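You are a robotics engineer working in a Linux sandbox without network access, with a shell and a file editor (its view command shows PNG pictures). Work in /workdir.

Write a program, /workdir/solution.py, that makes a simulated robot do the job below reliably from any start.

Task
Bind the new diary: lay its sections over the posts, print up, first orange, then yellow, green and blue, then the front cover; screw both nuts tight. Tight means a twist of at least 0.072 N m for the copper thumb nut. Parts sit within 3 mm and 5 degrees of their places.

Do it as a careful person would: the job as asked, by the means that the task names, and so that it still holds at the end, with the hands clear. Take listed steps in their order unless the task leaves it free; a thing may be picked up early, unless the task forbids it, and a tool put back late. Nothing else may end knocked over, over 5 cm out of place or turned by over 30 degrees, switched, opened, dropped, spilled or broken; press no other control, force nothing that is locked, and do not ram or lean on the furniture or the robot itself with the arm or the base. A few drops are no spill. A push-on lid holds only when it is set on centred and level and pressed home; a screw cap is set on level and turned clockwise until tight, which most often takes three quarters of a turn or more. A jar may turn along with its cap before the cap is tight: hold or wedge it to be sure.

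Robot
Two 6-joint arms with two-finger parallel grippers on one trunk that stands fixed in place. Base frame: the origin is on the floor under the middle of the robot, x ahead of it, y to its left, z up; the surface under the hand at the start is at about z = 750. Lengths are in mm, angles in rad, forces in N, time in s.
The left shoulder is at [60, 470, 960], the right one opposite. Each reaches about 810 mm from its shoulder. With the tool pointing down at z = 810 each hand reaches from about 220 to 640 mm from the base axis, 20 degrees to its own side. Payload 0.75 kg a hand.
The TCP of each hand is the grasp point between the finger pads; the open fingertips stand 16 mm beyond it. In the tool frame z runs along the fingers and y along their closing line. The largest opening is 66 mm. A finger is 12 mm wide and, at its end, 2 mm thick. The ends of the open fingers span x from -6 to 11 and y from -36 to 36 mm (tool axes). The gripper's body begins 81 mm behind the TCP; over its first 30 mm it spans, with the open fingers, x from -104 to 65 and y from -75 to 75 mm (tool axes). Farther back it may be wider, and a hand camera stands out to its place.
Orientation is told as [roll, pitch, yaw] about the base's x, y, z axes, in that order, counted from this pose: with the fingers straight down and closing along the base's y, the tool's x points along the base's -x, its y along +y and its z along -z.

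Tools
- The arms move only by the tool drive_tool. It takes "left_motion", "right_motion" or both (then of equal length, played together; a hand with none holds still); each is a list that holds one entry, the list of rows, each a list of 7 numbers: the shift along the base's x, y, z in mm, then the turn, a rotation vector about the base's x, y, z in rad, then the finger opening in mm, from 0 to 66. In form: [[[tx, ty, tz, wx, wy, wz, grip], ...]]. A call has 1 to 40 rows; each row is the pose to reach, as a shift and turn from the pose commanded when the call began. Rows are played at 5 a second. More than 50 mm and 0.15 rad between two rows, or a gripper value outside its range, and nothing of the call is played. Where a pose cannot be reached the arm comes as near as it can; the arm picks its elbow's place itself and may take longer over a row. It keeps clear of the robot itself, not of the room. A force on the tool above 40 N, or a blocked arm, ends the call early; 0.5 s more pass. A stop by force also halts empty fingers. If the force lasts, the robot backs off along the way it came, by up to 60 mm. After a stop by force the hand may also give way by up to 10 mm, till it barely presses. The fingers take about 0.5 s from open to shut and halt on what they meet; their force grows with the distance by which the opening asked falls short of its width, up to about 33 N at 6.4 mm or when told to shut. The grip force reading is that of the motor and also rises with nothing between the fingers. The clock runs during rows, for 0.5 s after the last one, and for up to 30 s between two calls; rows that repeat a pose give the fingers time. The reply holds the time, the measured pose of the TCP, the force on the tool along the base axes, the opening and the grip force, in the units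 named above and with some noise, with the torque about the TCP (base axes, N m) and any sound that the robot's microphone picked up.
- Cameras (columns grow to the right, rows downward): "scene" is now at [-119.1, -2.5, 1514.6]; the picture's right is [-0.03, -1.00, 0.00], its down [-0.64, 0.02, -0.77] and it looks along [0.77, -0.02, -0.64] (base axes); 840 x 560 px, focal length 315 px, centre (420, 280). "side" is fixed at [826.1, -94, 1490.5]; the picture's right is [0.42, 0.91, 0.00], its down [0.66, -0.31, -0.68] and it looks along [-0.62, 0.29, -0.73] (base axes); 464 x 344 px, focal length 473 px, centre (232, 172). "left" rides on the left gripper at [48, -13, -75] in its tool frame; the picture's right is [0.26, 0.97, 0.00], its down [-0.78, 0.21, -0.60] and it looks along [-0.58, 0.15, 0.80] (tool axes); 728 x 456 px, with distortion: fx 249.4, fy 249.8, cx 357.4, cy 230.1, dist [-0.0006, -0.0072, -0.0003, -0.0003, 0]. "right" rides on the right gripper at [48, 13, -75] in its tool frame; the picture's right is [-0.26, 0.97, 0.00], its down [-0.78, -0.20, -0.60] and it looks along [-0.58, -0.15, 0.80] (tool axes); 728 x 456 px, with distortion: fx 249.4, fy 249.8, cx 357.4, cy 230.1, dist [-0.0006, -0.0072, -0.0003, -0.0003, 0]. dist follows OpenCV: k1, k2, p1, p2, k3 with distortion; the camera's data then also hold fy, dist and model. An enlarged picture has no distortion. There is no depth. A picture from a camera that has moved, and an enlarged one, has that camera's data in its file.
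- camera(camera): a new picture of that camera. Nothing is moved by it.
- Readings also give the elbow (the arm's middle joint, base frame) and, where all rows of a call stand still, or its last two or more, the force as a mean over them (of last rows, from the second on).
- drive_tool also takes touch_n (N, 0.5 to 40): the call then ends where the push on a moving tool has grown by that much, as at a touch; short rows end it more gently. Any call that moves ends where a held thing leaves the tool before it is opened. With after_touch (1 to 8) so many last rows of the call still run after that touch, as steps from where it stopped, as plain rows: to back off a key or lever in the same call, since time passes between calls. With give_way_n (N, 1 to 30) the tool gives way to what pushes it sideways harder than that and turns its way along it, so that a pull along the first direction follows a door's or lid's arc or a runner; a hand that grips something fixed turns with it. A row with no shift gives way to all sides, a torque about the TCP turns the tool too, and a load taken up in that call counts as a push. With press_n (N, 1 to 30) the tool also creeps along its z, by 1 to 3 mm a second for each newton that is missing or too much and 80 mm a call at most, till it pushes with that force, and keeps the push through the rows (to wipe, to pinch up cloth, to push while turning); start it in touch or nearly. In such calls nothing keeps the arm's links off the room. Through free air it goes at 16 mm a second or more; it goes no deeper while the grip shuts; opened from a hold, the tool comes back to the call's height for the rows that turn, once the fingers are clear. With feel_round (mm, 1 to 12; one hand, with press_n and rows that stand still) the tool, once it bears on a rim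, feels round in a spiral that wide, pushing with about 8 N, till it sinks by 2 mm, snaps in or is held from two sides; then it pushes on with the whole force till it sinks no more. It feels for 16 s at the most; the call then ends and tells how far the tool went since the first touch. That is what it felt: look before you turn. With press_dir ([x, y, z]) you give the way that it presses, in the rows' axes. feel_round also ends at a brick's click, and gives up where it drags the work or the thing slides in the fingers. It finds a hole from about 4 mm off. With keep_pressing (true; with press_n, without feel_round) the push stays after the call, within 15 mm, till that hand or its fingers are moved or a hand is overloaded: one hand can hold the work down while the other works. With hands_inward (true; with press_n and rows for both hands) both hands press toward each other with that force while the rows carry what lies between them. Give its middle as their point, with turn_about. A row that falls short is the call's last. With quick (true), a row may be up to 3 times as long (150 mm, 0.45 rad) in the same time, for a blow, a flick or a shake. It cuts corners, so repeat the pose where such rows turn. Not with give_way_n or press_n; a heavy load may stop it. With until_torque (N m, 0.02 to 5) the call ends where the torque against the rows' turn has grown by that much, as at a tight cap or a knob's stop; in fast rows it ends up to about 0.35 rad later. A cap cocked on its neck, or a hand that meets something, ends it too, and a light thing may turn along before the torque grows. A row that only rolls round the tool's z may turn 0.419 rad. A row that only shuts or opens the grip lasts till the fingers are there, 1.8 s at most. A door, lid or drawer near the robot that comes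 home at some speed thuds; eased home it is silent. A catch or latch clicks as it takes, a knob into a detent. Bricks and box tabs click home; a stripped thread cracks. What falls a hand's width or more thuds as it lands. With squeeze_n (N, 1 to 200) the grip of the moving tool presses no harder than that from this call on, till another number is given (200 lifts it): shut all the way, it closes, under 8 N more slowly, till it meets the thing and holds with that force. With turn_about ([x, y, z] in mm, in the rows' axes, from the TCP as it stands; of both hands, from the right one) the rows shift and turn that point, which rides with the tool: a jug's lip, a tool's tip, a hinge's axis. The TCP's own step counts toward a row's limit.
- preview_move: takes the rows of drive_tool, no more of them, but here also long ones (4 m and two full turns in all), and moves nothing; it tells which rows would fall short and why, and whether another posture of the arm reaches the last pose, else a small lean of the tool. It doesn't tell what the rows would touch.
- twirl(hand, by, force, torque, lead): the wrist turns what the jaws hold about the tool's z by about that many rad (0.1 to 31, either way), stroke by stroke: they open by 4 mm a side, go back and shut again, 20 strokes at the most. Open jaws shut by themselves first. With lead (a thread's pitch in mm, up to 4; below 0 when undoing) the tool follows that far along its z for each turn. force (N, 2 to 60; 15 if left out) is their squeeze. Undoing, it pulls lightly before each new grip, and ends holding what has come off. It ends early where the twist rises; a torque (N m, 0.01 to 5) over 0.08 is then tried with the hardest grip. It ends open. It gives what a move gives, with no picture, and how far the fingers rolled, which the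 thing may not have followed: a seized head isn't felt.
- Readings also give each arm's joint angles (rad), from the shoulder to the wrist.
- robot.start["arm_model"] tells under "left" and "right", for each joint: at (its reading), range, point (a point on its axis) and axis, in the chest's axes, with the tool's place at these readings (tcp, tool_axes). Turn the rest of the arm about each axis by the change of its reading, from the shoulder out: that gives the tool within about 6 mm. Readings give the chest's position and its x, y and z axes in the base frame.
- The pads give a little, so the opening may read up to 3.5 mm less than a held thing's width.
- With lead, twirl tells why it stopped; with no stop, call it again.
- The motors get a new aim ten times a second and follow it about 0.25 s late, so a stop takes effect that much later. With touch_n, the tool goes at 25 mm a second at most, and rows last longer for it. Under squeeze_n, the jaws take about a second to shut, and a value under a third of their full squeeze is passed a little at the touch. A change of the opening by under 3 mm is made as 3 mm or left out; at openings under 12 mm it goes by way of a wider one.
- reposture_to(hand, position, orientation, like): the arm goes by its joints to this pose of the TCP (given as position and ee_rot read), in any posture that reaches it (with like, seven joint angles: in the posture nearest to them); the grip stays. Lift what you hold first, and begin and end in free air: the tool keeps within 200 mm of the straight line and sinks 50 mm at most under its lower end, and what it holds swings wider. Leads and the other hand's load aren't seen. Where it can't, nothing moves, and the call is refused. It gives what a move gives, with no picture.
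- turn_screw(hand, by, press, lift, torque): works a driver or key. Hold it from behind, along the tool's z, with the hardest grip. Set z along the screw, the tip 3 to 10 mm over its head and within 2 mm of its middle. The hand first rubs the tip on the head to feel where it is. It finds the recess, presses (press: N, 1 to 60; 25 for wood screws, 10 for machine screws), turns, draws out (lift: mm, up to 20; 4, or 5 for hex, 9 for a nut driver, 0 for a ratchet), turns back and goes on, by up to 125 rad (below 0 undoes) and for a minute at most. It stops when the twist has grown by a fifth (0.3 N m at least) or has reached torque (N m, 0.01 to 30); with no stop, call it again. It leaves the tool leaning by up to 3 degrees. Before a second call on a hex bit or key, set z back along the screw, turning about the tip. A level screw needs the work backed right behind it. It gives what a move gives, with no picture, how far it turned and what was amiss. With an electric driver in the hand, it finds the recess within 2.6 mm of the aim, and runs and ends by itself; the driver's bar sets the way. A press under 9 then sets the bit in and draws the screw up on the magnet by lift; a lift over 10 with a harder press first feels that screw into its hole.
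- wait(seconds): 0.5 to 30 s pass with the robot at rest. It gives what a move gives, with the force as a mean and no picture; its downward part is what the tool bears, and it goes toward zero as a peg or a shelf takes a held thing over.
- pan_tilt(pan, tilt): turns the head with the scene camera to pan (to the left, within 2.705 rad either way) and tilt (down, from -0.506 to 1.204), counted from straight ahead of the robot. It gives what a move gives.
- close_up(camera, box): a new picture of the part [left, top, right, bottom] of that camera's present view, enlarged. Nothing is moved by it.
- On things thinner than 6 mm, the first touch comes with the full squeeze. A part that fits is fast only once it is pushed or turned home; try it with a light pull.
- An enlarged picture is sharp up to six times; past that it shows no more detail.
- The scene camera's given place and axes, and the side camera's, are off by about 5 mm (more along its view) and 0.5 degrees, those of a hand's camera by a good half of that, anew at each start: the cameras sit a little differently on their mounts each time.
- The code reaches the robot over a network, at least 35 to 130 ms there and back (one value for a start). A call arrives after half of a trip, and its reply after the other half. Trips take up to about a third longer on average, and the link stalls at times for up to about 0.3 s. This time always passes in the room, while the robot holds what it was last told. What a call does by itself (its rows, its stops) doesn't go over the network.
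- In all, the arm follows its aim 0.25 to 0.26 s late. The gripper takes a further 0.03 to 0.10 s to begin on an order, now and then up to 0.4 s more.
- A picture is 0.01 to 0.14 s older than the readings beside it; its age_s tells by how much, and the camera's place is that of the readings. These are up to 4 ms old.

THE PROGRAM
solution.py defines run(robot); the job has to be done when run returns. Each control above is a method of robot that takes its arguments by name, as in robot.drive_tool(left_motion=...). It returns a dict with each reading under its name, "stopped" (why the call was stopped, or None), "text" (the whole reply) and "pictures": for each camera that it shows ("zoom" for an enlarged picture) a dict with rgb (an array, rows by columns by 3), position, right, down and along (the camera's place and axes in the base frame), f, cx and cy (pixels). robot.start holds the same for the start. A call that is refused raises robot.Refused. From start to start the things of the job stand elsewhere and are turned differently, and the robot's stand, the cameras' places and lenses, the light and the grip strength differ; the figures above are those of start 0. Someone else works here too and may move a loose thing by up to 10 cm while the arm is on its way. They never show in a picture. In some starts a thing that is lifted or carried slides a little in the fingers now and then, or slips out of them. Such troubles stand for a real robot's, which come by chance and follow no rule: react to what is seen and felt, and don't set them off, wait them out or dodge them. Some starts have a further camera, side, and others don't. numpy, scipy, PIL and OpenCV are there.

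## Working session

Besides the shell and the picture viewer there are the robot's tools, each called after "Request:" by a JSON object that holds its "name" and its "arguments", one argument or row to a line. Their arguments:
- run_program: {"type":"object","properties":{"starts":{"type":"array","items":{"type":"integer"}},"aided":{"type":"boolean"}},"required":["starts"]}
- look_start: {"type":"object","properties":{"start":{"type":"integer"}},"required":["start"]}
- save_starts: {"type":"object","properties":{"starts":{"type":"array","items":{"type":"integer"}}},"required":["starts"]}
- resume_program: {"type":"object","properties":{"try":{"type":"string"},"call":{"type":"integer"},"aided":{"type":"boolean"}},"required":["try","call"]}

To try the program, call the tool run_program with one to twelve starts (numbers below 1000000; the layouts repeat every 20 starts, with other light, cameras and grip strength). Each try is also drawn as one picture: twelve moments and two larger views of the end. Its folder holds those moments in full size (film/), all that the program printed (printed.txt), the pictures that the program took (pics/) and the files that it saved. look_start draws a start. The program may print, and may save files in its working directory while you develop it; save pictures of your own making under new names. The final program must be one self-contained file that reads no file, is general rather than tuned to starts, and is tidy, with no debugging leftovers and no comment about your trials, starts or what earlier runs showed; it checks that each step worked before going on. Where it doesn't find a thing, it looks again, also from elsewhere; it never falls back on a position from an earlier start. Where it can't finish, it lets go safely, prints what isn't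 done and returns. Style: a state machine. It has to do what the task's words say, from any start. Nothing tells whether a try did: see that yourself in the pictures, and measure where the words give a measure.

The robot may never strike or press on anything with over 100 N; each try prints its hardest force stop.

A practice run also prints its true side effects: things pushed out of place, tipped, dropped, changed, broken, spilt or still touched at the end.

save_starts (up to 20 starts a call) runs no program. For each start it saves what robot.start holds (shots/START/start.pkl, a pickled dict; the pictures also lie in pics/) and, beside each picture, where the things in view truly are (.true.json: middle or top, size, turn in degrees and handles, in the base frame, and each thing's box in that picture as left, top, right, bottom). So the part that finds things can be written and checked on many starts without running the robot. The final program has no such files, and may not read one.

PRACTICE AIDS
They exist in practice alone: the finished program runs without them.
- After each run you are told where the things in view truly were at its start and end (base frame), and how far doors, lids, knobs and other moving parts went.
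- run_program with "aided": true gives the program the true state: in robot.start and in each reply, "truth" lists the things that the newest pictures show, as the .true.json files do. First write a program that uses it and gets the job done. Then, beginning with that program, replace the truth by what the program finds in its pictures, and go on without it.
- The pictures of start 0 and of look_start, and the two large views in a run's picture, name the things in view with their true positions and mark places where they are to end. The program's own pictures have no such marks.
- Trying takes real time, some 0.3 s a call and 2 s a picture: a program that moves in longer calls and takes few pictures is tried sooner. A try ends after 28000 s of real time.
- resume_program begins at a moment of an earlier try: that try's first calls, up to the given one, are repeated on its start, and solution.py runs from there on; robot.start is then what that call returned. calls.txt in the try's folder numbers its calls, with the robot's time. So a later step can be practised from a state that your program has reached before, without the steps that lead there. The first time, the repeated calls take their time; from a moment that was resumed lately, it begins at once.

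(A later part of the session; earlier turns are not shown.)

```bash
cd /workdir && ls -la . src tools tmp | head -100 && cat src/a_kin.py
```

```text
.:
total 84
drwxr-xr-x 10 agent agent  4096 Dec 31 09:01 .
drwxr-xr-x 22 root  root   4096 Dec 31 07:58 ..
drwxr-xr-x  2 agent agent  4096 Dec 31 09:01 __pycache__
drwxr-xr-x  2 agent agent  4096 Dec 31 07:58 pics
drwxr-xr-x 14 agent agent  4096 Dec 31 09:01 runs
drwxr-xr-x 22 agent agent  4096 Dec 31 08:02 shots
-rw-r--r--  1 agent agent 43969 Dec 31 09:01 solution.py
drwxr-xr-x  2 agent agent  4096 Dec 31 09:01 src
drwxr-xr-x  3 agent agent  4096 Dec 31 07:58 start0
drwxr-xr-x  2 agent agent  4096 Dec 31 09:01 tmp
drwxr-xr-x  2 agent agent  4096 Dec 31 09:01 tools

src:
total 64
drwxr-xr-x  2 agent agent  4096 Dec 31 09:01 .
drwxr-xr-x 10 agent agent  4096 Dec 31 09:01 ..
-rw-r--r--  1 agent agent  4441 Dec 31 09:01 a_kin.py
-rw-r--r--  1 agent agent  7465 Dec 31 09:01 b_arm.py
-rw-r--r--  1 agent agent 14552 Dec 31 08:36 c_cam.py
-rw-r--r--  1 agent agent  3720 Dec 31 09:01 d_shapes.py
-rw-r--r--  1 agent agent  8291 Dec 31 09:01 e_rig.py
-rw-r--r--  1 agent agent  2997 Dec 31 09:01 x_debug.py
-rw-r--r--  1 agent agent   951 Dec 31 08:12 x_util.py

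tmp:
total 1552
drwxr-xr-x  2 agent agent    4096 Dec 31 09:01 .
drwxr-xr-x 10 agent agent    4096 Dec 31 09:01 ..
-rw-r--r--  1 agent agent   94984 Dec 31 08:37 cal.pkl
-rw-r--r--  1 agent agent    1511 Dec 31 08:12 e1.py
-rw-r--r--  1 agent agent    1938 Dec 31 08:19 e2.py
-rw-r--r--  1 agent agent    1272 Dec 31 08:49 e3.py
-rw-r--r--  1 agent agent    1948 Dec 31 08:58 e4.py
-rw-r--r--  1 agent agent    2503 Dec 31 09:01 e5.py
-rw-r--r--  1 agent agent     832 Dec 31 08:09 k1.py
-rw-r--r--  1 agent agent 1427511 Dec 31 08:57 m.png
-rw-r--r--  1 agent agent     736 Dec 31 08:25 v1.py
-rw-r--r--  1 agent agent    1172 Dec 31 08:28 v2.py
-rw-r--r--  1 agent agent     581 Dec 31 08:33 v3.py
-rw-r--r--  1 agent agent     993 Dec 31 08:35 v4.py
-rw-r--r--  1 agent agent    1271 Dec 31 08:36 v5.py
-rw-r--r--  1 agent agent    1489 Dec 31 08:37 v6.py
-rw-r--r--  1 agent agent    2204 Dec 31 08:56 v7.py

tools:
total 24
drwxr-xr-x  2 agent agent 4096 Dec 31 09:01 .
drwxr-xr-x 10 agent agent 4096 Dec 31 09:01 ..
-rw-r--r--  1 agent agent 1918 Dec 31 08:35 common.py
-rwxr-xr-x  1 agent agent  149 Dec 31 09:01 mk.sh
-rw-r--r--  1 agent agent  554 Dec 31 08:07 mont.py
-rw-r--r--  1 agent agent 1416 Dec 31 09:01 show.py
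import numpy as np
import cv2
from scipy.optimize import least_squares, linear_sum_assignment
from scipy.spatial import ConvexHull
from scipy.spatial.transform import Rotation

X, Y, Z = np.eye(3)
TOOL_DOWN = np.diag([-1.0, 1.0, -1.0])


# ---------------------------------------------------------------- geometry

def unit(v):
    v = np.asarray(v, float)
    return v / np.linalg.norm(v, axis=-1, keepdims=True)


def rot(vector):
    return cv2.Rodrigues(np.asarray(vector, float))[0]


def rotvec(matrix):
    return Rotation.from_matrix(matrix).as_rotvec()


class Pose:
    """A rigid frame: the columns of R are its axes, p is its origin."""

    def __init__(self, R=None, p=None):
        self.R = np.eye(3) if R is None else np.array(R, float)
        self.p = np.zeros(3) if p is None else np.array(p, float)

    def __matmul__(self, other):
        return Pose(self.R @ other.R, self.R @ other.p + self.p)

    def __call__(self, points):
        return np.asarray(points, float) @ self.R.T + self.p

    def inv(self):
        return Pose(self.R.T, -self.R.T @ self.p)

    def shifted(self, shift):
        return Pose(self.R, self.p + shift)

    def advanced(self, distance):
        return self.shifted(distance * self.R[:, 2])

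    def turned(self, vector, about=None):
        about = self.p if about is None else np.asarray(about, float)
        turn = rot(vector)
        return Pose(turn @ self.R, about + turn @ (self.p - about))

    def step_to(self, other):
        return np.r_[other.p - self.p, rotvec(other.R @ self.R.T)]

    def stepped(self, step):
        return Pose(rot(step[3:6]) @ self.R, self.p + step[:3])


def frame(y, z, p):
    z = unit(z)
    x = unit(np.cross(y, z))
    return Pose(np.c_[x, np.cross(z, x), z], p)


# ---------------------------------------------------------------- arms

class Kinematics:
    """Forward and inverse kinematics from the arm model that the robot reports."""

    def __init__(self, model, chest):
        self.at = np.array(model["at"])
        self.low, self.high = np.array(model["range"]).T
        self.points = chest(model["point"])
        self.axes = np.array(model["axis"]) @ chest.R.T
        self.joints = [i for i in range(7) if self.high[i] > self.low[i]]
        axes = model["tool_axes"]
        self.tool = chest @ frame(axes[1], axes[2], model["tcp"])
        self.shoulder = self.points[1]
        self.hand_length = np.linalg.norm(self.tool.p - self.points[5])

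    def chain(self, q):
        link, points, axes = Pose(), self.points.copy(), np.zeros((7, 3))
        for i in self.joints:
            points[i], axes[i] = link(self.points[i]), link.R @ unit(self.axes[i])
            link = link.turned(axes[i] * (q[i] - self.at[i]), points[i])
        return link @ self.tool, points, axes

    def forward(self, q):
        return self.chain(q)[0]

    def jacobian(self, q):
        pose, points, axes = self.chain(q)
        return pose, np.c_[np.cross(axes, pose.p - points), axes].T

    def inverse(self, goal, seed, margin=0.05):
        """Joint angles near the seed that reach the goal, or None."""
        q = np.array(seed, float)
        weight = np.array([1, 1, 1, 200, 200, 200.0])
        for _ in range(80):
            pose, jacobian = self.jacobian(q)
            error = pose.step_to(goal) * weight
            if np.linalg.norm(error) < 0.02:
                return q
            jacobian = jacobian * weight[:, None]
            step = jacobian.T @ np.linalg.solve(jacobian @ jacobian.T + 25 * np.eye(6), error)
            q += step * min(1.0, 0.3 / np.abs(step).max())
            q[self.joints] = np.clip(q, self.low + margin, self.high - margin)[self.joints]
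        return None

    def load(self, q):
        """Rough torque of the arm's own weight about each joint, in N m."""
        tool, points, axes = self.chain(q)
        torque = np.zeros(7)
        for last, mass, centre in ((1, 0.8, (points[1] + points[3]) / 2), (3, 0.7, (points[3] + points[5]) / 2),
                                   (6, 0.8, tool([-10, 0, -120]))):
            arm = (centre - points)[:last + 1] / 1000
            torque[:last + 1] += 9.81 * mass * (arm[:, 0] * axes[:last + 1, 1] - arm[:, 1] * axes[:last + 1, 0])
        return torque

    def stretch(self, pose):
        """Distance from the shoulder to the wrist with the tool at this pose."""
        return np.linalg.norm(pose.advanced(-self.hand_length).p - self.shoulder)
```

```bash
cd /workdir && cat src/b_arm.py
```

```text
class Trouble(Exception):
    """A step did not work out."""


class Arm:
    """One arm, driven to true poses: calibration, sag and joint friction are allowed for."""

    SAG = np.array([0, 2.8, 0, 2.8, 1.5, 1.5, 0]) * 1e-3      # rad per N m
    STICTION = np.array([5, 11, 0, 6, 2, 2.5, 3.5]) * 1e-3    # rad that a command leads a moving joint

    def __init__(self, rig, side):
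        self.rig, self.side = rig, side
        start = rig.robot.start
        chest = Pose(np.array(start["chest axes"]).T, start["chest position"])
        self.kin = Kinematics(start["arm_model"][side], chest)
        self.offsets, self.flex, self.hand = np.zeros(7), np.zeros(7), Pose()
        self.given_mount = self.mount = None
        self.grip = 66.0
        self.cargo = np.zeros((0, 3))
        self.aim, self.wish, self.in_step = self.read_pose, self.joints, False
        self.push, self.extra = np.zeros(7), np.zeros((2, 7))

    def read(self, name):
        return np.array(self.rig.reading[f"{self.side}_{name}"], float)

    @property
    def gap(self):
        return float(self.read("finger_gap"))

    @property
    def read_pose(self):
        turn = Rotation.from_euler("xyz", self.read("ee_rot")).as_matrix()
        return Pose(turn @ TOOL_DOWN, self.read("position"))

    def joints_at(self, read_pose):
        coarse = self.read("joint angles")
        fine = self.kin.inverse(read_pose, coarse, -0.1)
        return coarse if fine is None else fine

    @property
    def joints(self):
        return self.joints_at(self.read_pose)

    def true_pose(self, q):
        return self.kin.forward(q + self.offsets + self.flex * self.kin.load(q)) @ self.hand

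    @property
    def pose(self):
        return self.true_pose(self.joints)

    @property
    def goal(self):
        return self.true_pose(self.wish)

    def solve(self, goal, seed=None):
        """Joint readings at which the tool truly stands at the goal, or None."""
        seed = self.wish if seed is None else seed
        q = self.kin.inverse(goal @ self.hand.inv(), seed + self.offsets, 0.06)
        return None if q is None else q - self.offsets - self.flex * self.kin.load(q)

    def require(self, goal, seed=None):
        q = self.solve(goal, seed)
        if q is None:
            raise Trouble(f"the {self.side} arm does not reach")
        return q

    def command(self, q):
        """The pose to ask for so that the joints arrive at q."""
        self.push = np.clip(self.push + (q - self.wish) / 0.0015, -1, 1)
        self.wish = q
        extra = (self.extra[0] * (1 - self.push) + self.extra[1] * (1 + self.push)) / 2
        return self.kin.forward(np.clip(q - self.SAG * self.kin.load(q) + self.STICTION * self.push + extra,
                                        self.kin.low, self.kin.high))

    def follow(self, path, grips=None, **options):
        """Drive through the joint positions, one to a row."""
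        grips = [self.grip] * len(path) if grips is None else grips
        for first in range(0, len(path), 40):
            poses = [self.command(q) for q in path[first:first + 40]]
            rows = [[*map(float, self.aim.step_to(pose)), float(grip)] for pose, grip in zip(poses, grips[first:])]
            reply = self.rig.call("drive_tool", **{f"{self.side}_motion": [rows]}, **options)
            self.aim, self.grip = poses[-1], rows[-1][-1]
            if reply["stopped"]:
                self.lose_step()
                raise Trouble(f"the {self.side} arm was stopped: {reply['stopped']}")

    def lose_step(self):
        """After a move that ended by itself the commanded pose can only be estimated."""
        self.wish, self.push, self.extra, self.in_step = self.joints, np.zeros(7), np.zeros((2, 7)), False
        self.aim = self.command(self.wish)

    def regain_step(self):
        """In free air, an absolute command makes the commanded pose known again."""
        if not self.in_step:
            self.aim = self.command(self.wish)
            self.rig.call("reposture_to", hand=self.side, position=self.aim.p.tolist(), like=self.wish.tolist(),
                          orientation=Rotation.from_matrix(self.aim.R @ TOOL_DOWN).as_euler("xyz").tolist())
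            self.in_step = True

    def trace(self, poses, grips=None, **options):
        path = [self.wish]
        for pose in poses:
            path.append(self.require(pose, path[-1]))
        self.follow(path[1:], grips, **options)

    def move(self, *goals, speed=15.0, **options):
        """Straight lines through the goals; the speed is in mm a row."""
        poses = [self.goal]
        for goal in goals:
            start, step = poses[-1], poses[-1].step_to(goal)
            count = int(max(np.linalg.norm(step[:3]), 200 * np.linalg.norm(step[3:])) / speed) + 1
            poses += [start.stepped(step * (i + 1) / count) for i in range(count)]
        self.trace(poses[1:], **options)

    def swing(self, end, floor):
        """A free move in joint space, raised at the shoulder so that hand and cargo stay above the floor."""
        self.regain_step()
        self.extra[:] = 0
        path = self.wish + np.linspace(0, 1, 41)[:, None] * (end - self.wish)
        hull = np.vstack([HAND_HULL, self.cargo])
        lowest = np.array([self.true_pose(q)(hull)[:, 2].min() for q in path])
        lack = np.maximum(np.linspace(min(floor, lowest[0]), min(floor, lowest[-1]), 41) - lowest, 0)
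        bump = np.sin(np.linspace(0, np.pi, 41))
        radius = np.array([np.linalg.norm((self.kin.forward(q).p - self.kin.shoulder)[:2]) for q in path])
        path[:, 1] -= bump * np.max(lack[1:-1] / bump[1:-1] / np.maximum(radius[1:-1], 200))
        poses = [self.kin.forward(q) for q in path]
        steps = np.array([a.step_to(b) for a, b in zip(poses, poses[1:])])
        effort = np.max([np.linalg.norm(steps[:, :3], axis=1) / 24, np.linalg.norm(steps[:, 3:], axis=1) / 0.08,
                         np.abs(np.diff(path, axis=0)).max(1) / 0.1], axis=0)
        effort = np.r_[0, np.cumsum(effort + 1e-6)]
        count = int(effort[-1]) + 3
        times = effort[-1] * (1 - np.cos(np.pi * np.arange(1, count + 1) / count)) / 2
        self.follow(np.stack([np.interp(times, effort, joint) for joint in path.T], axis=1))

    def settle(self, goal, tolerance=0.7, points=((0, 0, 0),), weights=(1, 1, 1), tries=6):
        """Correct the joints until the given tool points are at the goal; returns what is left."""
        target = self.require(goal)
        if np.abs(target - self.wish).max() > 1e-3:
            self.move(goal, speed=4)
        for attempt in range(tries + 1):
            q = self.joints
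            miss = np.linalg.norm((self.true_pose(q)(points) - goal(points)) * weights, axis=1).max()
            error, driven = target - q, np.abs(self.push) > 0.9
            for row, sign in enumerate((-1, 1)):
                learn = driven & (self.push * sign > 0)
                self.extra[row] = np.clip(self.extra[row] + 0.8 * error * learn, -0.02, 0.02)
            if miss < tolerance or attempt == tries:
                break
            self.push = np.where(np.abs(error) > 0.0007, np.sign(error), 0)
            self.follow([target] * 2)
        self.wish, self.push = q, np.zeros(7)
        self.follow([q])
        return miss

    def set_grip(self, opening, rows=3, **options):
        self.follow([self.wish] * rows, [opening] * rows, **options)

    def body(self):
        return hand_solids(self.gap), self.pose
```

```bash
cd /workdir && cat src/c_cam.py
```

```text
# ---------------------------------------------------------------- pictures

GAMMA = 2.2


def ramp(values, low, high):
    return np.clip((values - low) / (high - low), 0, 1)


def sample(image, pixels):
    grid = np.asarray(pixels, np.float32)
    flat = cv2.remap(image, grid.reshape(-1, grid.shape[-2], 2), None, cv2.INTER_LINEAR,
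                     borderMode=cv2.BORDER_REPLICATE)
    return flat.reshape(grid.shape[:-1] + image.shape[2:])


def colour_cast(rgb):
    """The tint of a camera, taken from the bright, nearly grey parts of a picture."""
    pixels = rgb[::3, ::3].reshape(-1, 3).astype(float)
    pixels = pixels[(pixels.max(1) < 248) & (pixels.min(1) > 0.7 * pixels.max(1))]
    if len(pixels) < 100:
        return np.ones(3)
    bright = np.median(pixels[pixels.min(1) >= 0.7 * np.percentile(pixels.min(1), 97)], axis=0)
    return bright / bright.mean()


class View:
    """A picture with its pinhole camera; `pose` has x right, y down and z along the view."""

    def __init__(self, picture, cast=None):
        self.f, self.centre = float(picture["f"]), np.array([picture["cx"], picture["cy"]]) - 0.5
        self.pose = frame(picture["down"], picture["along"], picture["position"])
        self.rgb = np.ascontiguousarray(picture["rgb"], np.uint8)
        if "dist" in picture:
            ideal = np.array([[self.f, 0, self.centre[0]], [0, self.f, self.centre[1]], [0, 0, 1]])
            real = ideal.copy()
            real[1, 1] = picture["fy"]
            self.rgb = cv2.undistort(self.rgb, real, np.array(picture["dist"], float), None, ideal)
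        self.size = np.array(self.rgb.shape[1::-1])
        cast = colour_cast(self.rgb) if cast is None else cast
        self.light = cv2.GaussianBlur((self.rgb / np.float32(255)) ** GAMMA, (0, 0), 0.7)
        smooth = cv2.GaussianBlur(self.rgb / cast.astype(np.float32), (0, 0), 0.8)
        self.hue, self.chroma, value = cv2.split(cv2.cvtColor(smooth, cv2.COLOR_RGB2HSV))
        self.value = value / max(np.percentile(value[::4, ::4], 95), 120)
        self.masks = {}

    def project(self, points):
        local = self.pose.inv()(points)
        return self.centre + self.f * local[..., :2] / np.maximum(local[..., 2:], 1e-3)

    def shows(self, pixels, border=4):
        return np.all((pixels > border) & (pixels < self.size - 1 - border), axis=-1)

    def rays(self, pixels):
        flat = (np.asarray(pixels, float) - self.centre) / self.f
        return unit(np.concatenate([flat, np.ones_like(flat[..., :1])], -1) @ self.pose.R.T)

    def on_level(self, pixels, height):
        rays = self.rays(pixels)
        return self.pose.p + rays * (height - self.pose.p[2]) / rays[..., 2:]

    def mask(self, colour, blur=0.0):
        """How much each pixel looks like the named colour, from 0 to 1."""
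        if (colour, blur) not in self.masks:
            if blur:
                mask = cv2.GaussianBlur(self.mask(colour), (0, 0), blur)
            else:
                (hue, sure, out), chroma, value = PALETTE[colour]
                mask = ramp(np.abs((self.hue - hue + 180) % 360 - 180), out, sure)
                for channel, (a, b, c, d) in ((self.chroma, chroma), (self.value, value)):
                    mask = mask * ramp(channel, a, b) * ramp(channel, d, c)
            self.masks[colour, blur] = mask.astype(np.float32)
        return self.masks[colour, blur]


# Hue (middle, sure within, out beyond), then saturation and brightness (from, full, full, to).
PALETTE = {
    "white": ((0, 181, 182), (-1, 0, 0.2, 0.33), (0.35, 0.55, 8, 9)),
    "orange": ((24, 9, 15), (0.5, 0.66, 1, 2), (0.12, 0.22, 8, 9)),
    "yellow": ((53, 10, 17), (0.35, 0.55, 1, 2), (0.12, 0.22, 8, 9)),
    "green": ((115, 32, 45), (0.18, 0.3, 1, 2), (0.12, 0.22, 8, 9)),
    "blue": ((211, 10, 18), (0.3, 0.45, 1, 2), (0.2, 0.32, 8, 9)),
    "navy": ((235, 25, 70), (0.08, 0.2, 1, 2), (-1, 0, 0.38, 0.5)),
    "brown": ((20, 16, 30), (0.14, 0.26, 0.6, 0.75), (-1, 0, 0.6, 0.85)),
    "wood": ((30, 10, 18), (0.3, 0.45, 0.75, 0.9), (-1, 0, 0.8, 1.0)),
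    "copper": ((20, 12, 20), (0.25, 0.42, 1, 2), (0.1, 0.2, 8, 9)),
    "black": ((0, 181, 182), (-1, 0, 0.45, 0.7), (-1, 0, 0.28, 0.42)),
}


# ---------------------------------------------------------------- fitting shapes to pictures

class Solid:
    """A convex piece of one colour; only traced pieces give edges to fit, all of them hide others."""

    def __init__(self, corners, colour, traced=True):
        self.corners, self.colour, self.traced = np.array(corners, float), colour, traced
        hull = ConvexHull(self.corners)
        self.faces = hull.equations
        self.planes = np.unique(self.faces.round(6), axis=0)
        self.edges = np.array([(a, b, *np.delete(hull.simplices[a], k))
                               for a in range(len(self.faces)) for k, b in enumerate(hull.neighbors[a]) if a < b])

    def distance(self, eye, rays):
        """How far each ray travels before it meets the piece."""
        slope = rays @ self.planes[:, :3].T
        slope[np.abs(slope) < 1e-9] = 1e-9
        reach = -(self.planes[:, :3] @ eye + self.planes[:, 3]) / slope
        enter, leave = np.where(slope < 0, reach, 0).max(1), np.where(slope > 0, reach, np.inf).min(1)
        return np.where((enter < leave) & (enter > 0), enter, np.inf)

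    def silhouette(self, eye):
        """Close points along the outline seen from the eye, with their tangents and inward normals."""
        facing = self.faces[:, :3] @ eye + self.faces[:, 3] > 0
        rows = [np.zeros((0, 9))]
        for _, _, i, j in self.edges[facing[self.edges[:, 0]] != facing[self.edges[:, 1]]]:
            a, b = self.corners[i], self.corners[j]
            length = np.linalg.norm(b - a)
            inward = unit(np.cross(a - eye, b - a))
            inward *= np.sign(inward @ (self.corners.mean(0) - a))
            trim = min(3.0, 0.15 * length)
            along = np.arange(trim, length - trim, 0.25)[:, None] / length
            rows.append(np.c_[a + along * (b - a), np.tile(np.r_[(b - a) / length, inward], (len(along), 1))])
        return np.split(np.vstack(rows), 3, axis=1)


def first_hit(view, pixels, bodies):
    """Distance and colour of the nearest modelled piece behind each pixel."""
    rays = view.rays(pixels)
    nearest, colours = np.full(len(rays), np.inf), np.full(len(rays), "", "U8")
    for solids, pose in bodies:
        eye, local = pose.inv()(view.pose.p), rays @ pose.R
        for solid in solids:
            distance = solid.distance(eye, local)
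            colours[distance < nearest] = solid.colour
            nearest = np.minimum(nearest, distance)
    return nearest, colours


class Outline:
    """The colour borders that a body at a given pose shows in one view."""

    def __init__(self, view, solids, pose, others, spacing):
        self.view = view
        rows, colours = [np.zeros((0, 7))], []
        for solid in (s for s in solids if s.traced):
            points, tangents, inward = solid.silhouette(pose.inv()(view.pose.p))
            pixels = view.project(pose(points))
            run = view.project(pose(points + 0.25 * tangents)) - pixels
            length = np.linalg.norm(run, axis=1) * view.shows(pixels)
            keep = np.diff(np.cumsum(length) // spacing, prepend=0) > 0
            normals = unit(run[keep] @ [[0, 1], [-1, 0]])
            side = view.project(pose(points[keep] + 0.25 * inward[keep])) - pixels[keep]
            normals *= np.sign(np.sum(normals * side, axis=1, keepdims=True))
            rows.append(np.c_[points[keep], pixels[keep], normals])
            colours += [solid.colour] * keep.sum()
        points, pixels, normals = np.split(np.vstack(rows), [3, 5], axis=1)
        colours, bodies = np.array(colours, "U8"), [(solids, pose), *others]
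        reach = np.linalg.norm(pose(points) - view.pose.p, axis=1)
        (_, inner), (depth, edge), (_, near), (_, far) = (
            first_hit(view, pixels + step * normals, bodies) for step in (2.5, 0.2, -0.2, -2.5))
        keep = (inner == colours) & (edge == colours) & (depth > reach - 4) & (near != colours) & (far != colours)
        self.points, self.normals, self.colours = points[keep], normals[keep], colours[keep]
        self.plain = (near == far)[keep]

    def slopes(self, pose):
        """Pixels of inward movement of each point for a small step of the body."""
        world = pose(self.points)
        here = self.view.project(world)
        shift = np.stack([np.sum((self.view.project(world + 0.01 * axis) - here) * self.normals, axis=1) / 0.01
                          for axis in (X, Y, Z)], axis=1)
        return np.c_[shift, np.cross(world - pose.p, shift)]

    def lookup(self, pixels, blur=0.0):
        """Each point's own colour mask at pixels[..., point, :]."""
        values = np.zeros(pixels.shape[:-1], np.float32)
        for colour in set(self.colours):
            own = self.colours == colour
            values[..., own] = sample(self.view.mask(colour, blur), pixels[..., own, :])
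        return values

    def contrast(self, turns, shifts, scale):
        """Summed colour step across the outline, for each of many poses."""
        pixels = self.view.project(self.points @ turns.transpose(0, 2, 1) + shifts[:, None])
        step = scale * self.normals
        return (self.lookup(pixels + step, 0.6 * scale) - self.lookup(pixels - step, 0.6 * scale)).sum(1)

    def measure(self, pose, width):
        """Inward offset of the picture's edge from each point, and how clear that edge is."""
        if not len(self.points):
            return np.zeros(0), np.zeros(0)
        offsets = np.arange(-width - 2, width + 2.1, 0.5)
        pixels = self.view.project(pose(self.points)) + offsets[:, None, None] * self.normals
        light, mask = sample(self.view.light, pixels), self.lookup(pixels)
        light *= 255 / GAMMA * (light.mean(0) + 0.004) ** (1 / GAMMA - 1)
        slope = np.linalg.norm(light[6:-2] - light[2:-6], axis=-1)
        step, offsets = np.maximum(mask[8:] - mask[:-8], 0), offsets[4:-4]
        peaks = (slope[1:-1] >= slope[:-2]) & (slope[1:-1] > slope[2:])
        merit = peaks * np.sqrt(slope[1:-1]) * step[1:-1] / (1 + (offsets[1:-1, None] / width) ** 2)
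        best, each = merit.argmax(0) + 1, np.arange(len(self.points))
        a, b, c = slope[best - 1, each], slope[best, each], slope[best + 1, each]
        fine = np.clip(0.25 * (c - a) / np.maximum(2 * b - a - c, 1e-3), -0.5, 0.5)
        return offsets[best] + fine, (merit.max(0) > 0) * ramp(step[best, each], 0.08, 0.4) * ramp(b, 4, 16)


def spread(shift, turn, lever=(0, 0, 0)):
    """Covariance of a pose: shifts in mm, and turns in degrees about a point `lever` short of the origin."""
    modes = np.zeros((6, 6))
    modes[:3, :3] = np.eye(3) * shift
    modes[3:, 3:] = np.eye(3) * np.radians(turn)
    modes[3:, :3] = np.cross(modes[3:, 3:], lever)
    return modes.T @ modes + np.diag([1e-4] * 3 + [1e-8] * 3)


class Fit:
    """The pose of a body that best explains its edges in the views, near a guess with a known spread."""

    def __init__(self, views, solids, guess, prior, others=(), spacing=5.0):
        self.views, self.solids, self.others, self.spacing = views, solids, others, spacing
        self.guess, self.stiffness = guess, np.linalg.inv(prior)
        self.pose, self.quality, self.support, self.covariance = guess, 0.0, 0.0, prior
        results = [self.refine(pose) for pose in self.search(prior)]
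        if results:
            _, self.pose, self.quality, self.support, self.covariance = max(results, key=lambda r: r[0])

    def outlines(self, pose, thinning=1.0):
        return [Outline(view, self.solids, pose, self.others, self.spacing * thinning) for view in self.views]

    def search(self, prior):
        """Coarse to fine random search on blurred colour masks; returns the best few distinct poses."""
        random = np.random.default_rng(0)
        outlines = self.outlines(self.guess)
        thinning = max(1.0, sum(len(o.points) for o in outlines) / 160)
        slopes = np.vstack([o.slopes(self.guess) for o in outlines])
        if len(slopes) < 6:
            return []
        metric = slopes.T @ slopes / len(slopes)
        roam = np.sqrt(np.trace(metric @ prior))
        kept, scatter = np.zeros((1, 6)), 1.5 * prior
        for scale in [s for s in (12.0, 8.0, 5.0, 5.0, 3.0, 3.0, 2.0) if s < max(0.6 * roam, 2.5)]:
            steps = np.vstack([kept, kept[random.integers(len(kept), size=1800)]
                               + random.standard_normal((1800, 6)) @ np.linalg.cholesky(scatter).T])
            turns = Rotation.from_rotvec(steps[:, 3:]).as_matrix() @ self.guess.R
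            outlines = self.outlines(self.guess.stepped(kept[0]), thinning)
            score = sum(o.contrast(turns, self.guess.p + steps[:, :3], scale) for o in outlines)
            score = score / max(sum(len(o.points) for o in outlines), 1)
            steps = steps[np.argsort(0.002 * np.sum(steps @ self.stiffness * steps, axis=1) - score)]
            kept = []
            while len(steps) and len(kept) < 16:
                kept.append(steps[0])
                apart = steps - steps[0]
                steps = steps[np.sum(apart @ metric * apart, axis=1) > (0.8 * scale) ** 2]
            kept, scatter = np.array(kept), np.linalg.inv(4 * self.stiffness + 8 * metric / scale ** 2)
        return [self.guess.stepped(step) for step in kept[:2]]

    def refine(self, pose):
        """Robust least squares on the edges, to a fraction of a pixel."""
        for width in (5.0, 3.0, 2.5):
            outlines = self.outlines(pose)
            slopes = np.vstack([o.slopes(pose) for o in outlines])
            offsets, clear = np.hstack([o.measure(pose, width) for o in outlines])
            trust = clear * np.where(np.hstack([o.plain for o in outlines]), 1.0, 0.3)
            away, step = self.guess.step_to(pose), np.zeros(6)
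            for tolerance in (width, 1.5, 1.0, 0.7, 0.7):
                weight = 0.5 * trust / (1 + ((offsets - slopes @ step) / tolerance) ** 2) ** 2
                normal = slopes.T @ (weight[:, None] * slopes) + self.stiffness
                step = np.linalg.solve(normal, slopes.T @ (weight * offsets) - self.stiffness @ away)
            pose = pose.stepped(step)
        support = np.sum(clear * ramp(np.abs(offsets - slopes @ step), 1.6, 0.8))
        away = self.guess.step_to(pose)
        quality = support / max(len(offsets), 6)
        return quality - 0.002 * away @ self.stiffness @ away, pose, quality, support, np.linalg.inv(normal)
```

```bash
cd /workdir && cat src/d_shapes.py src/e_rig.py
```

```text
# ---------------------------------------------------------------- shapes
# Parts and cradle have x towards the head of the page, y towards the spine and z out of the print.

def box(xs, ys, zs, colour, traced=True):
    return Solid([(x, y, z) for x in xs for y in ys for z in zs], colour, traced)


def round_solid(rings, colour, centre=(0, 0), traced=True):
    angles = np.arange(24) * np.pi / 12
    return Solid([(centre[0] + r * np.cos(a), centre[1] + r * np.sin(a), z) for r, z in rings for a in angles],
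                 colour, traced)


def finger(gap, side, levels, colour, traced):
    return Solid([(x, side * (gap / 2 + y), z) for z, xs, ys in levels for x in xs for y in ys], colour, traced)


def finger_tips(gap):
    """The ends of the fingers, exact enough to be fitted."""
    tip = [(15.8, (0.1, 10.2), (0, 1.2)), (-20, (-6.4, 19.9), (0, 8.0))]
    root = [(-19, (-25, 25), (-1, 30)), (-50, (-25, 25), (-1, 30))]
    return [finger(gap, side, levels, "black", levels is tip) for side in (-1, 1) for levels in (tip, root)]


def finger_solids(gap):
    """The fingers with a margin, as things that hide others."""
    levels = [(18, (-2.5, 12.5), (-0.5, 3.5)), (-45, (-16, 30), (-0.5, 17)), (-60, (-20, 32), (-0.5, 32)),
              (-81, (-20, 30), (-0.5, 34))]
    return [finger(gap, side, pair, "black", False) for side in (-1, 1) for pair in (levels[:2], levels[1:])]


HAND_BODY = [box(*span, "black", False) for span in (
    ((-25, 35), (-75, 75), (-115, -81)), ((-104, -25), (-24, 24), (-135, -81)),
    ((30, 66), (-30, 30), (-100, -65)), ((-35, 35), (-45, 45), (-230, -115)))]
HAND_HULL = np.vstack([solid.corners for solid in HAND_BODY + finger_solids(66)])


def hand_solids(gap):
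    return finger_solids(gap) + HAND_BODY


# The cradle's origin is the middle of the back cover's upper face.
CRADLE_HEIGHT = 53.0
POSTS = np.array([[-40.0, 42.5, 29.0], [40.0, 42.5, 29.0]])
CRADLE = [
    box((-70, 70), (-51, 33), (0, 0.2), "white"),
    box((-76, 76), (-54.5, 54.5), (-3, 0), "navy", False),
    box((-88.4, 88.4), (55.1, 67), (-53, 0), "brown"),
    box((-76.6, 76.6), (-25, 55.1), (-53, -3), "brown", False),
    *(box((76.6 * s, 88.4 * s), (-64.9, 55.1), (-53, 0), "brown") for s in (-1, 1)),
    *(box((60.5 * s, 76.6 * s), (-64.9, -55.1), (-53, 0), "brown") for s in (-1, 1)),
    *(box((60.5 * s, 76.6 * s), (-55.1, -25), (-53, -3), "brown", False) for s in (-1, 1)),
    *(round_solid([(2.5, 0), (2.5, 28), (1.5, 29)], "copper", post[:2], False) for post in POSTS),
]

# The sorter's origin is the middle of its foot, with x along the slots and z up.
SLOTS = 38.0 * np.arange(-2, 3)
SORTER = [box((-60, 60), (-90, 90), (0, 8), "wood"),
          *(box((-60, 60), (y + 3.5 * s, y + 8.5 * s), (8, 40), "wood", False) for y in SLOTS for s in (-1, 1))]


class Part:
    """A section or the front cover; its origin is its middle."""

    def __init__(self, name, colour, length, width, thickness):
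        self.name, self.colour = name, colour
        self.half = x, y, z = np.array([length, width, thickness]) / 2
        self.holes = POSTS * [1, 1, 0] - Z * z
        self.corners = box((-x, x), (-y, y), (-z, z), colour).corners
        if colour == "navy":
            self.solids = [Solid(self.corners, colour)]
        else:
            self.solids = [*(box((-x, x), (-y, y), (s * z, s * (z - 0.7)), colour) for s in (-1, 1)),
                           box((-x, x), (-y, y), (0.7 - z, z - 0.7), "white")]

    def in_slot(self, y):
        return Pose(np.c_[-X, -Z, -Y], [0, y, 8 + self.half[1]])


PARTS = [*(Part(f"the {colour} section", colour, 148, 105, 5) for colour in ("orange", "yellow", "green", "blue")),
         Part("the front cover", "navy", 152, 109, 3)]


# ---------------------------------------------------------------- the robot

class Rig:
    """Both arms and the cameras, with the latest readings."""

    def __init__(self, robot):
        self.robot, self.reading = robot, robot.start
        self.left, self.right = self.arms = Arm(self, "left"), Arm(self, "right")
        self.wide, self.casts, self.scene_error = {}, {}, Pose()

    def call(self, name, **arguments):
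        try:
            reply = getattr(self.robot, name)(**arguments)
        except self.robot.Refused as refusal:
            raise Trouble(f"{name} was refused: {refusal}") from None
        if "left_position" in reply:
            self.reading = reply
        return reply

    def prepare_cameras(self):
        """Aim the head at the desk, and note each camera's lens, tint and mount."""
        self.call("pan_tilt", pan=0.0, tilt=0.92)
        for name in ("scene", "left", "right"):
            picture = self.call("camera", camera=name)["pictures"][name]
            self.wide[name], self.casts[name] = View(picture), colour_cast(picture["rgb"])
        for arm in self.arms:
            arm.given_mount = arm.mount = arm.read_pose.inv() @ self.wide[arm.side].pose

    def look(self, points, arm=None, margin=20.0):
        """An enlarged view of the points, from the scene camera or from an arm's camera."""
        name = arm.side if arm else "scene"
        wide = self.wide[name]
        if arm:
            wide.pose = arm.pose @ arm.mount
        pixels = wide.project(np.reshape(points, (-1, 1, 3)) + margin * np.r_[np.eye(3), -np.eye(3)]).reshape(-1, 2)
        low, high = np.clip([pixels.min(0), pixels.max(0)], 0, wide.size)
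        half = wide.size / 2 * np.clip(np.max((high - low) / wide.size), 1 / 6, 0.98)
        middle = np.clip((low + high) / 2, half, wide.size - half)
        frame_box = [int(round(v)) for v in (*(middle - half), *(middle + half))]
        view = View(self.call("close_up", camera=name, box=frame_box)["pictures"]["zoom"], self.casts[name])
        if arm:
            view.joints = arm.joints_at(view.pose @ arm.given_mount.inv())
            view.pose = arm.true_pose(view.joints) @ arm.mount
        else:
            view.pose = view.pose @ self.scene_error
        return view


def camera_posture(arm, target, azimuth, elevation, distance, roll=0.0):
    """Joints that show the target between the open fingers, seen along the azimuth; angles in degrees."""
    azimuth, elevation, roll = np.radians([azimuth, elevation, roll])
    ahead = np.array([np.cos(azimuth), np.sin(azimuth), 0])
    along = ahead * np.cos(elevation) - Z * np.sin(elevation)
    camera = frame(ahead + Z, along, target - distance * along) @ Pose(rot(Z * roll) @ rot(-0.35 * X))
    return upright_posture(arm, camera @ arm.mount.inv())


def upright_posture(arm, goal):
    """Joints for a goal with the wrist bent downwards and the arm not fully stretched, or None."""
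    q = arm.solve(goal, np.array([0.8, 0.2, 0, 1.6, 0, 1.3, 0])) if arm.kin.stretch(goal) < LONGEST_STRETCH else None
    return q if q is not None and q[5] > 0.15 else None


LONGEST_STRETCH = 598.0


def calibrate(rig, cradle, sightings):
    """Adjust joint offsets, camera mounts and the cradle's pose so that all sightings agree.

    A sighting is (arm or None, view, fit, whether the fit is of the arm's own finger tips).
    """
    degree = np.radians(1)
    arm_scale = np.r_[degree * np.array([1, 1, 0, 1, 2, 2, 2]), degree * np.array([0, .15, 0, .15, .5, .5, 0]),
                      [1.0] * 3, [0.5 * degree] * 3, [2.5] * 3, [0.4 * degree] * 3]
    scale = np.r_[15, 15, 2, 0, 0, 3 * degree, 5, 5, 8, [0.5 * degree] * 3, arm_scale, arm_scale]
    free, records = scale > 0, []
    for arm, view, fit, of_fingers in sightings:
        doubt = spread(0.15, 0.2) if of_fingers else spread(0.35 if arm else 0.1, 0.15)
        records.append((arm, view, view.pose.inv() @ fit.pose, of_fingers, arm and arm.kin.load(view.joints),
                        np.linalg.inv(np.linalg.cholesky(4 * fit.covariance + doubt))))

    def errors(numbers):
        values = np.zeros(len(scale))
        values[free] = numbers * scale[free]
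        placed, rig.scene_error = cradle.stepped(values[:6]), Pose().stepped(values[6:12])
        for arm, own in zip(rig.arms, np.split(values[12:], 2)):
            arm.offsets, arm.flex = own[:7], own[7:14]
            arm.hand, arm.mount = Pose().stepped(own[14:20]), arm.given_mount.stepped(own[20:])
        rows = []
        for arm, view, seen, of_fingers, load, whiten in records:
            if arm:
                tool = arm.kin.forward(view.joints + arm.offsets + arm.flex * load) @ arm.hand
                rows.append(whiten @ (tool if of_fingers else placed).step_to(tool @ arm.mount @ seen))
            else:
                rows.append(whiten @ placed.step_to(view.pose @ rig.scene_error @ seen))
        return placed, np.array(rows)

    def residuals(numbers):
        rows = errors(numbers)[1]
        return np.r_[(rows / (1 + np.sum(rows ** 2, axis=1, keepdims=True) / 16) ** 0.3).ravel(), numbers]

    placed, rows = errors(least_squares(residuals, np.zeros(free.sum()), max_nfev=30, ftol=1e-4).x)
    return placed, np.linalg.norm(rows, axis=1)


# ---------------------------------------------------------------- finding things on the desk

TABLE = 750.0
DESK = np.stack(np.meshgrid(np.arange(200.0, 660, 5), np.arange(-420.0, 440, 5), [0.0]), -1).reshape(-1, 3)


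def flat_pose(position, yaw):
    return Pose(rot(Z * np.radians(yaw)), position)


def on_desk(shift, turn):
    """The spread of a thing that stands on the desk."""
    return spread([shift, shift, 0.7], [0.2, 0.2, turn])


def sweep(view, points, colours, yaw):
    """For each place on the desk and each colour, how well that colour fits at each of the points."""
    pixels = view.project(DESK[:, None] + flat_pose(None, yaw)(points))
    return np.stack([sample(view.mask(colour, 1.5), pixels) * view.shows(pixels) for colour in colours], axis=1)


def cradle_guesses(view, table):
    """Likely cradle poses: a brown rim on three sides, with something else inside and the desk beyond."""
    rim = [(x, y, 0) for x in (-82, 82) for y in range(-55, 61, 23)] + [(x, 61, 0) for x in range(-60, 61, 24)]
    rest = [(x, y, 0) for x in (-40, 0, 40) for y in (-35, 0, 22)] + [(-20, -75, 0), (0, -75, 0)]
    rest += [(104, y, 0) for y in (-40, 0, 40)] + [(x, 96, 0) for x in (-40, 0, 40)]
    found = []
    for yaw in range(-40, 41, 5):
        brown = sweep(view, np.array(rim + rest) + Z * (table + CRADLE_HEIGHT), ["brown"], yaw)[:, 0]
        score = brown[:, :len(rim)].mean(1) - brown[:, len(rim):].mean(1)
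        found.append((score.max(), flat_pose(DESK[score.argmax()] + Z * (table + CRADLE_HEIGHT), yaw)))
    return [pose for _, pose in sorted(found, key=lambda entry: -entry[0])[:2]]


def sorter_guesses(view, table, parts):
    """Likely sorter poses, each with the slot of every part that should still stand in it."""
    points = [(x, y + side, table + z) for y in SLOTS for x in (-66, -5, 30, 66) for z, side in ((80, 0), (100, 0))]
    found = []
    for yaw in range(-40, 41, 4):
        fits = sweep(view, points, [part.colour for part in parts], yaw)
        fits = fits.reshape(len(DESK), len(parts), len(SLOTS), -1).mean(-1)
        score = np.minimum(fits.max(2).sum(1), np.sort(fits.max(1))[:, -len(parts):].sum(1))
        for _ in range(2):
            best = score.argmax()
            rows, slots = linear_sum_assignment(-fits[best])
            found.append((fits[best][rows, slots].sum(), flat_pose(DESK[best] + Z * table, yaw), tuple(slots)))
            score[np.linalg.norm(DESK - DESK[best], axis=1) < 30] = 0
    guesses = []
    for _, pose, slots in sorted(found, key=lambda entry: -entry[0]):
        if all(slots != other or np.linalg.norm(pose.p - place.p) > 25 for place, other in guesses):
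            guesses.append((pose, slots))
    return [(pose, dict(zip(parts, SLOTS[list(slots)]))) for pose, slots in guesses[:3]]


def moved_solids(solids, pose):
    return [Solid(pose(solid.corners), solid.colour, solid.traced) for solid in solids]


def filled_sorter(slots):
    return SORTER + [solid for part, y in slots.items() for solid in moved_solids(part.solids, part.in_slot(y))]
```

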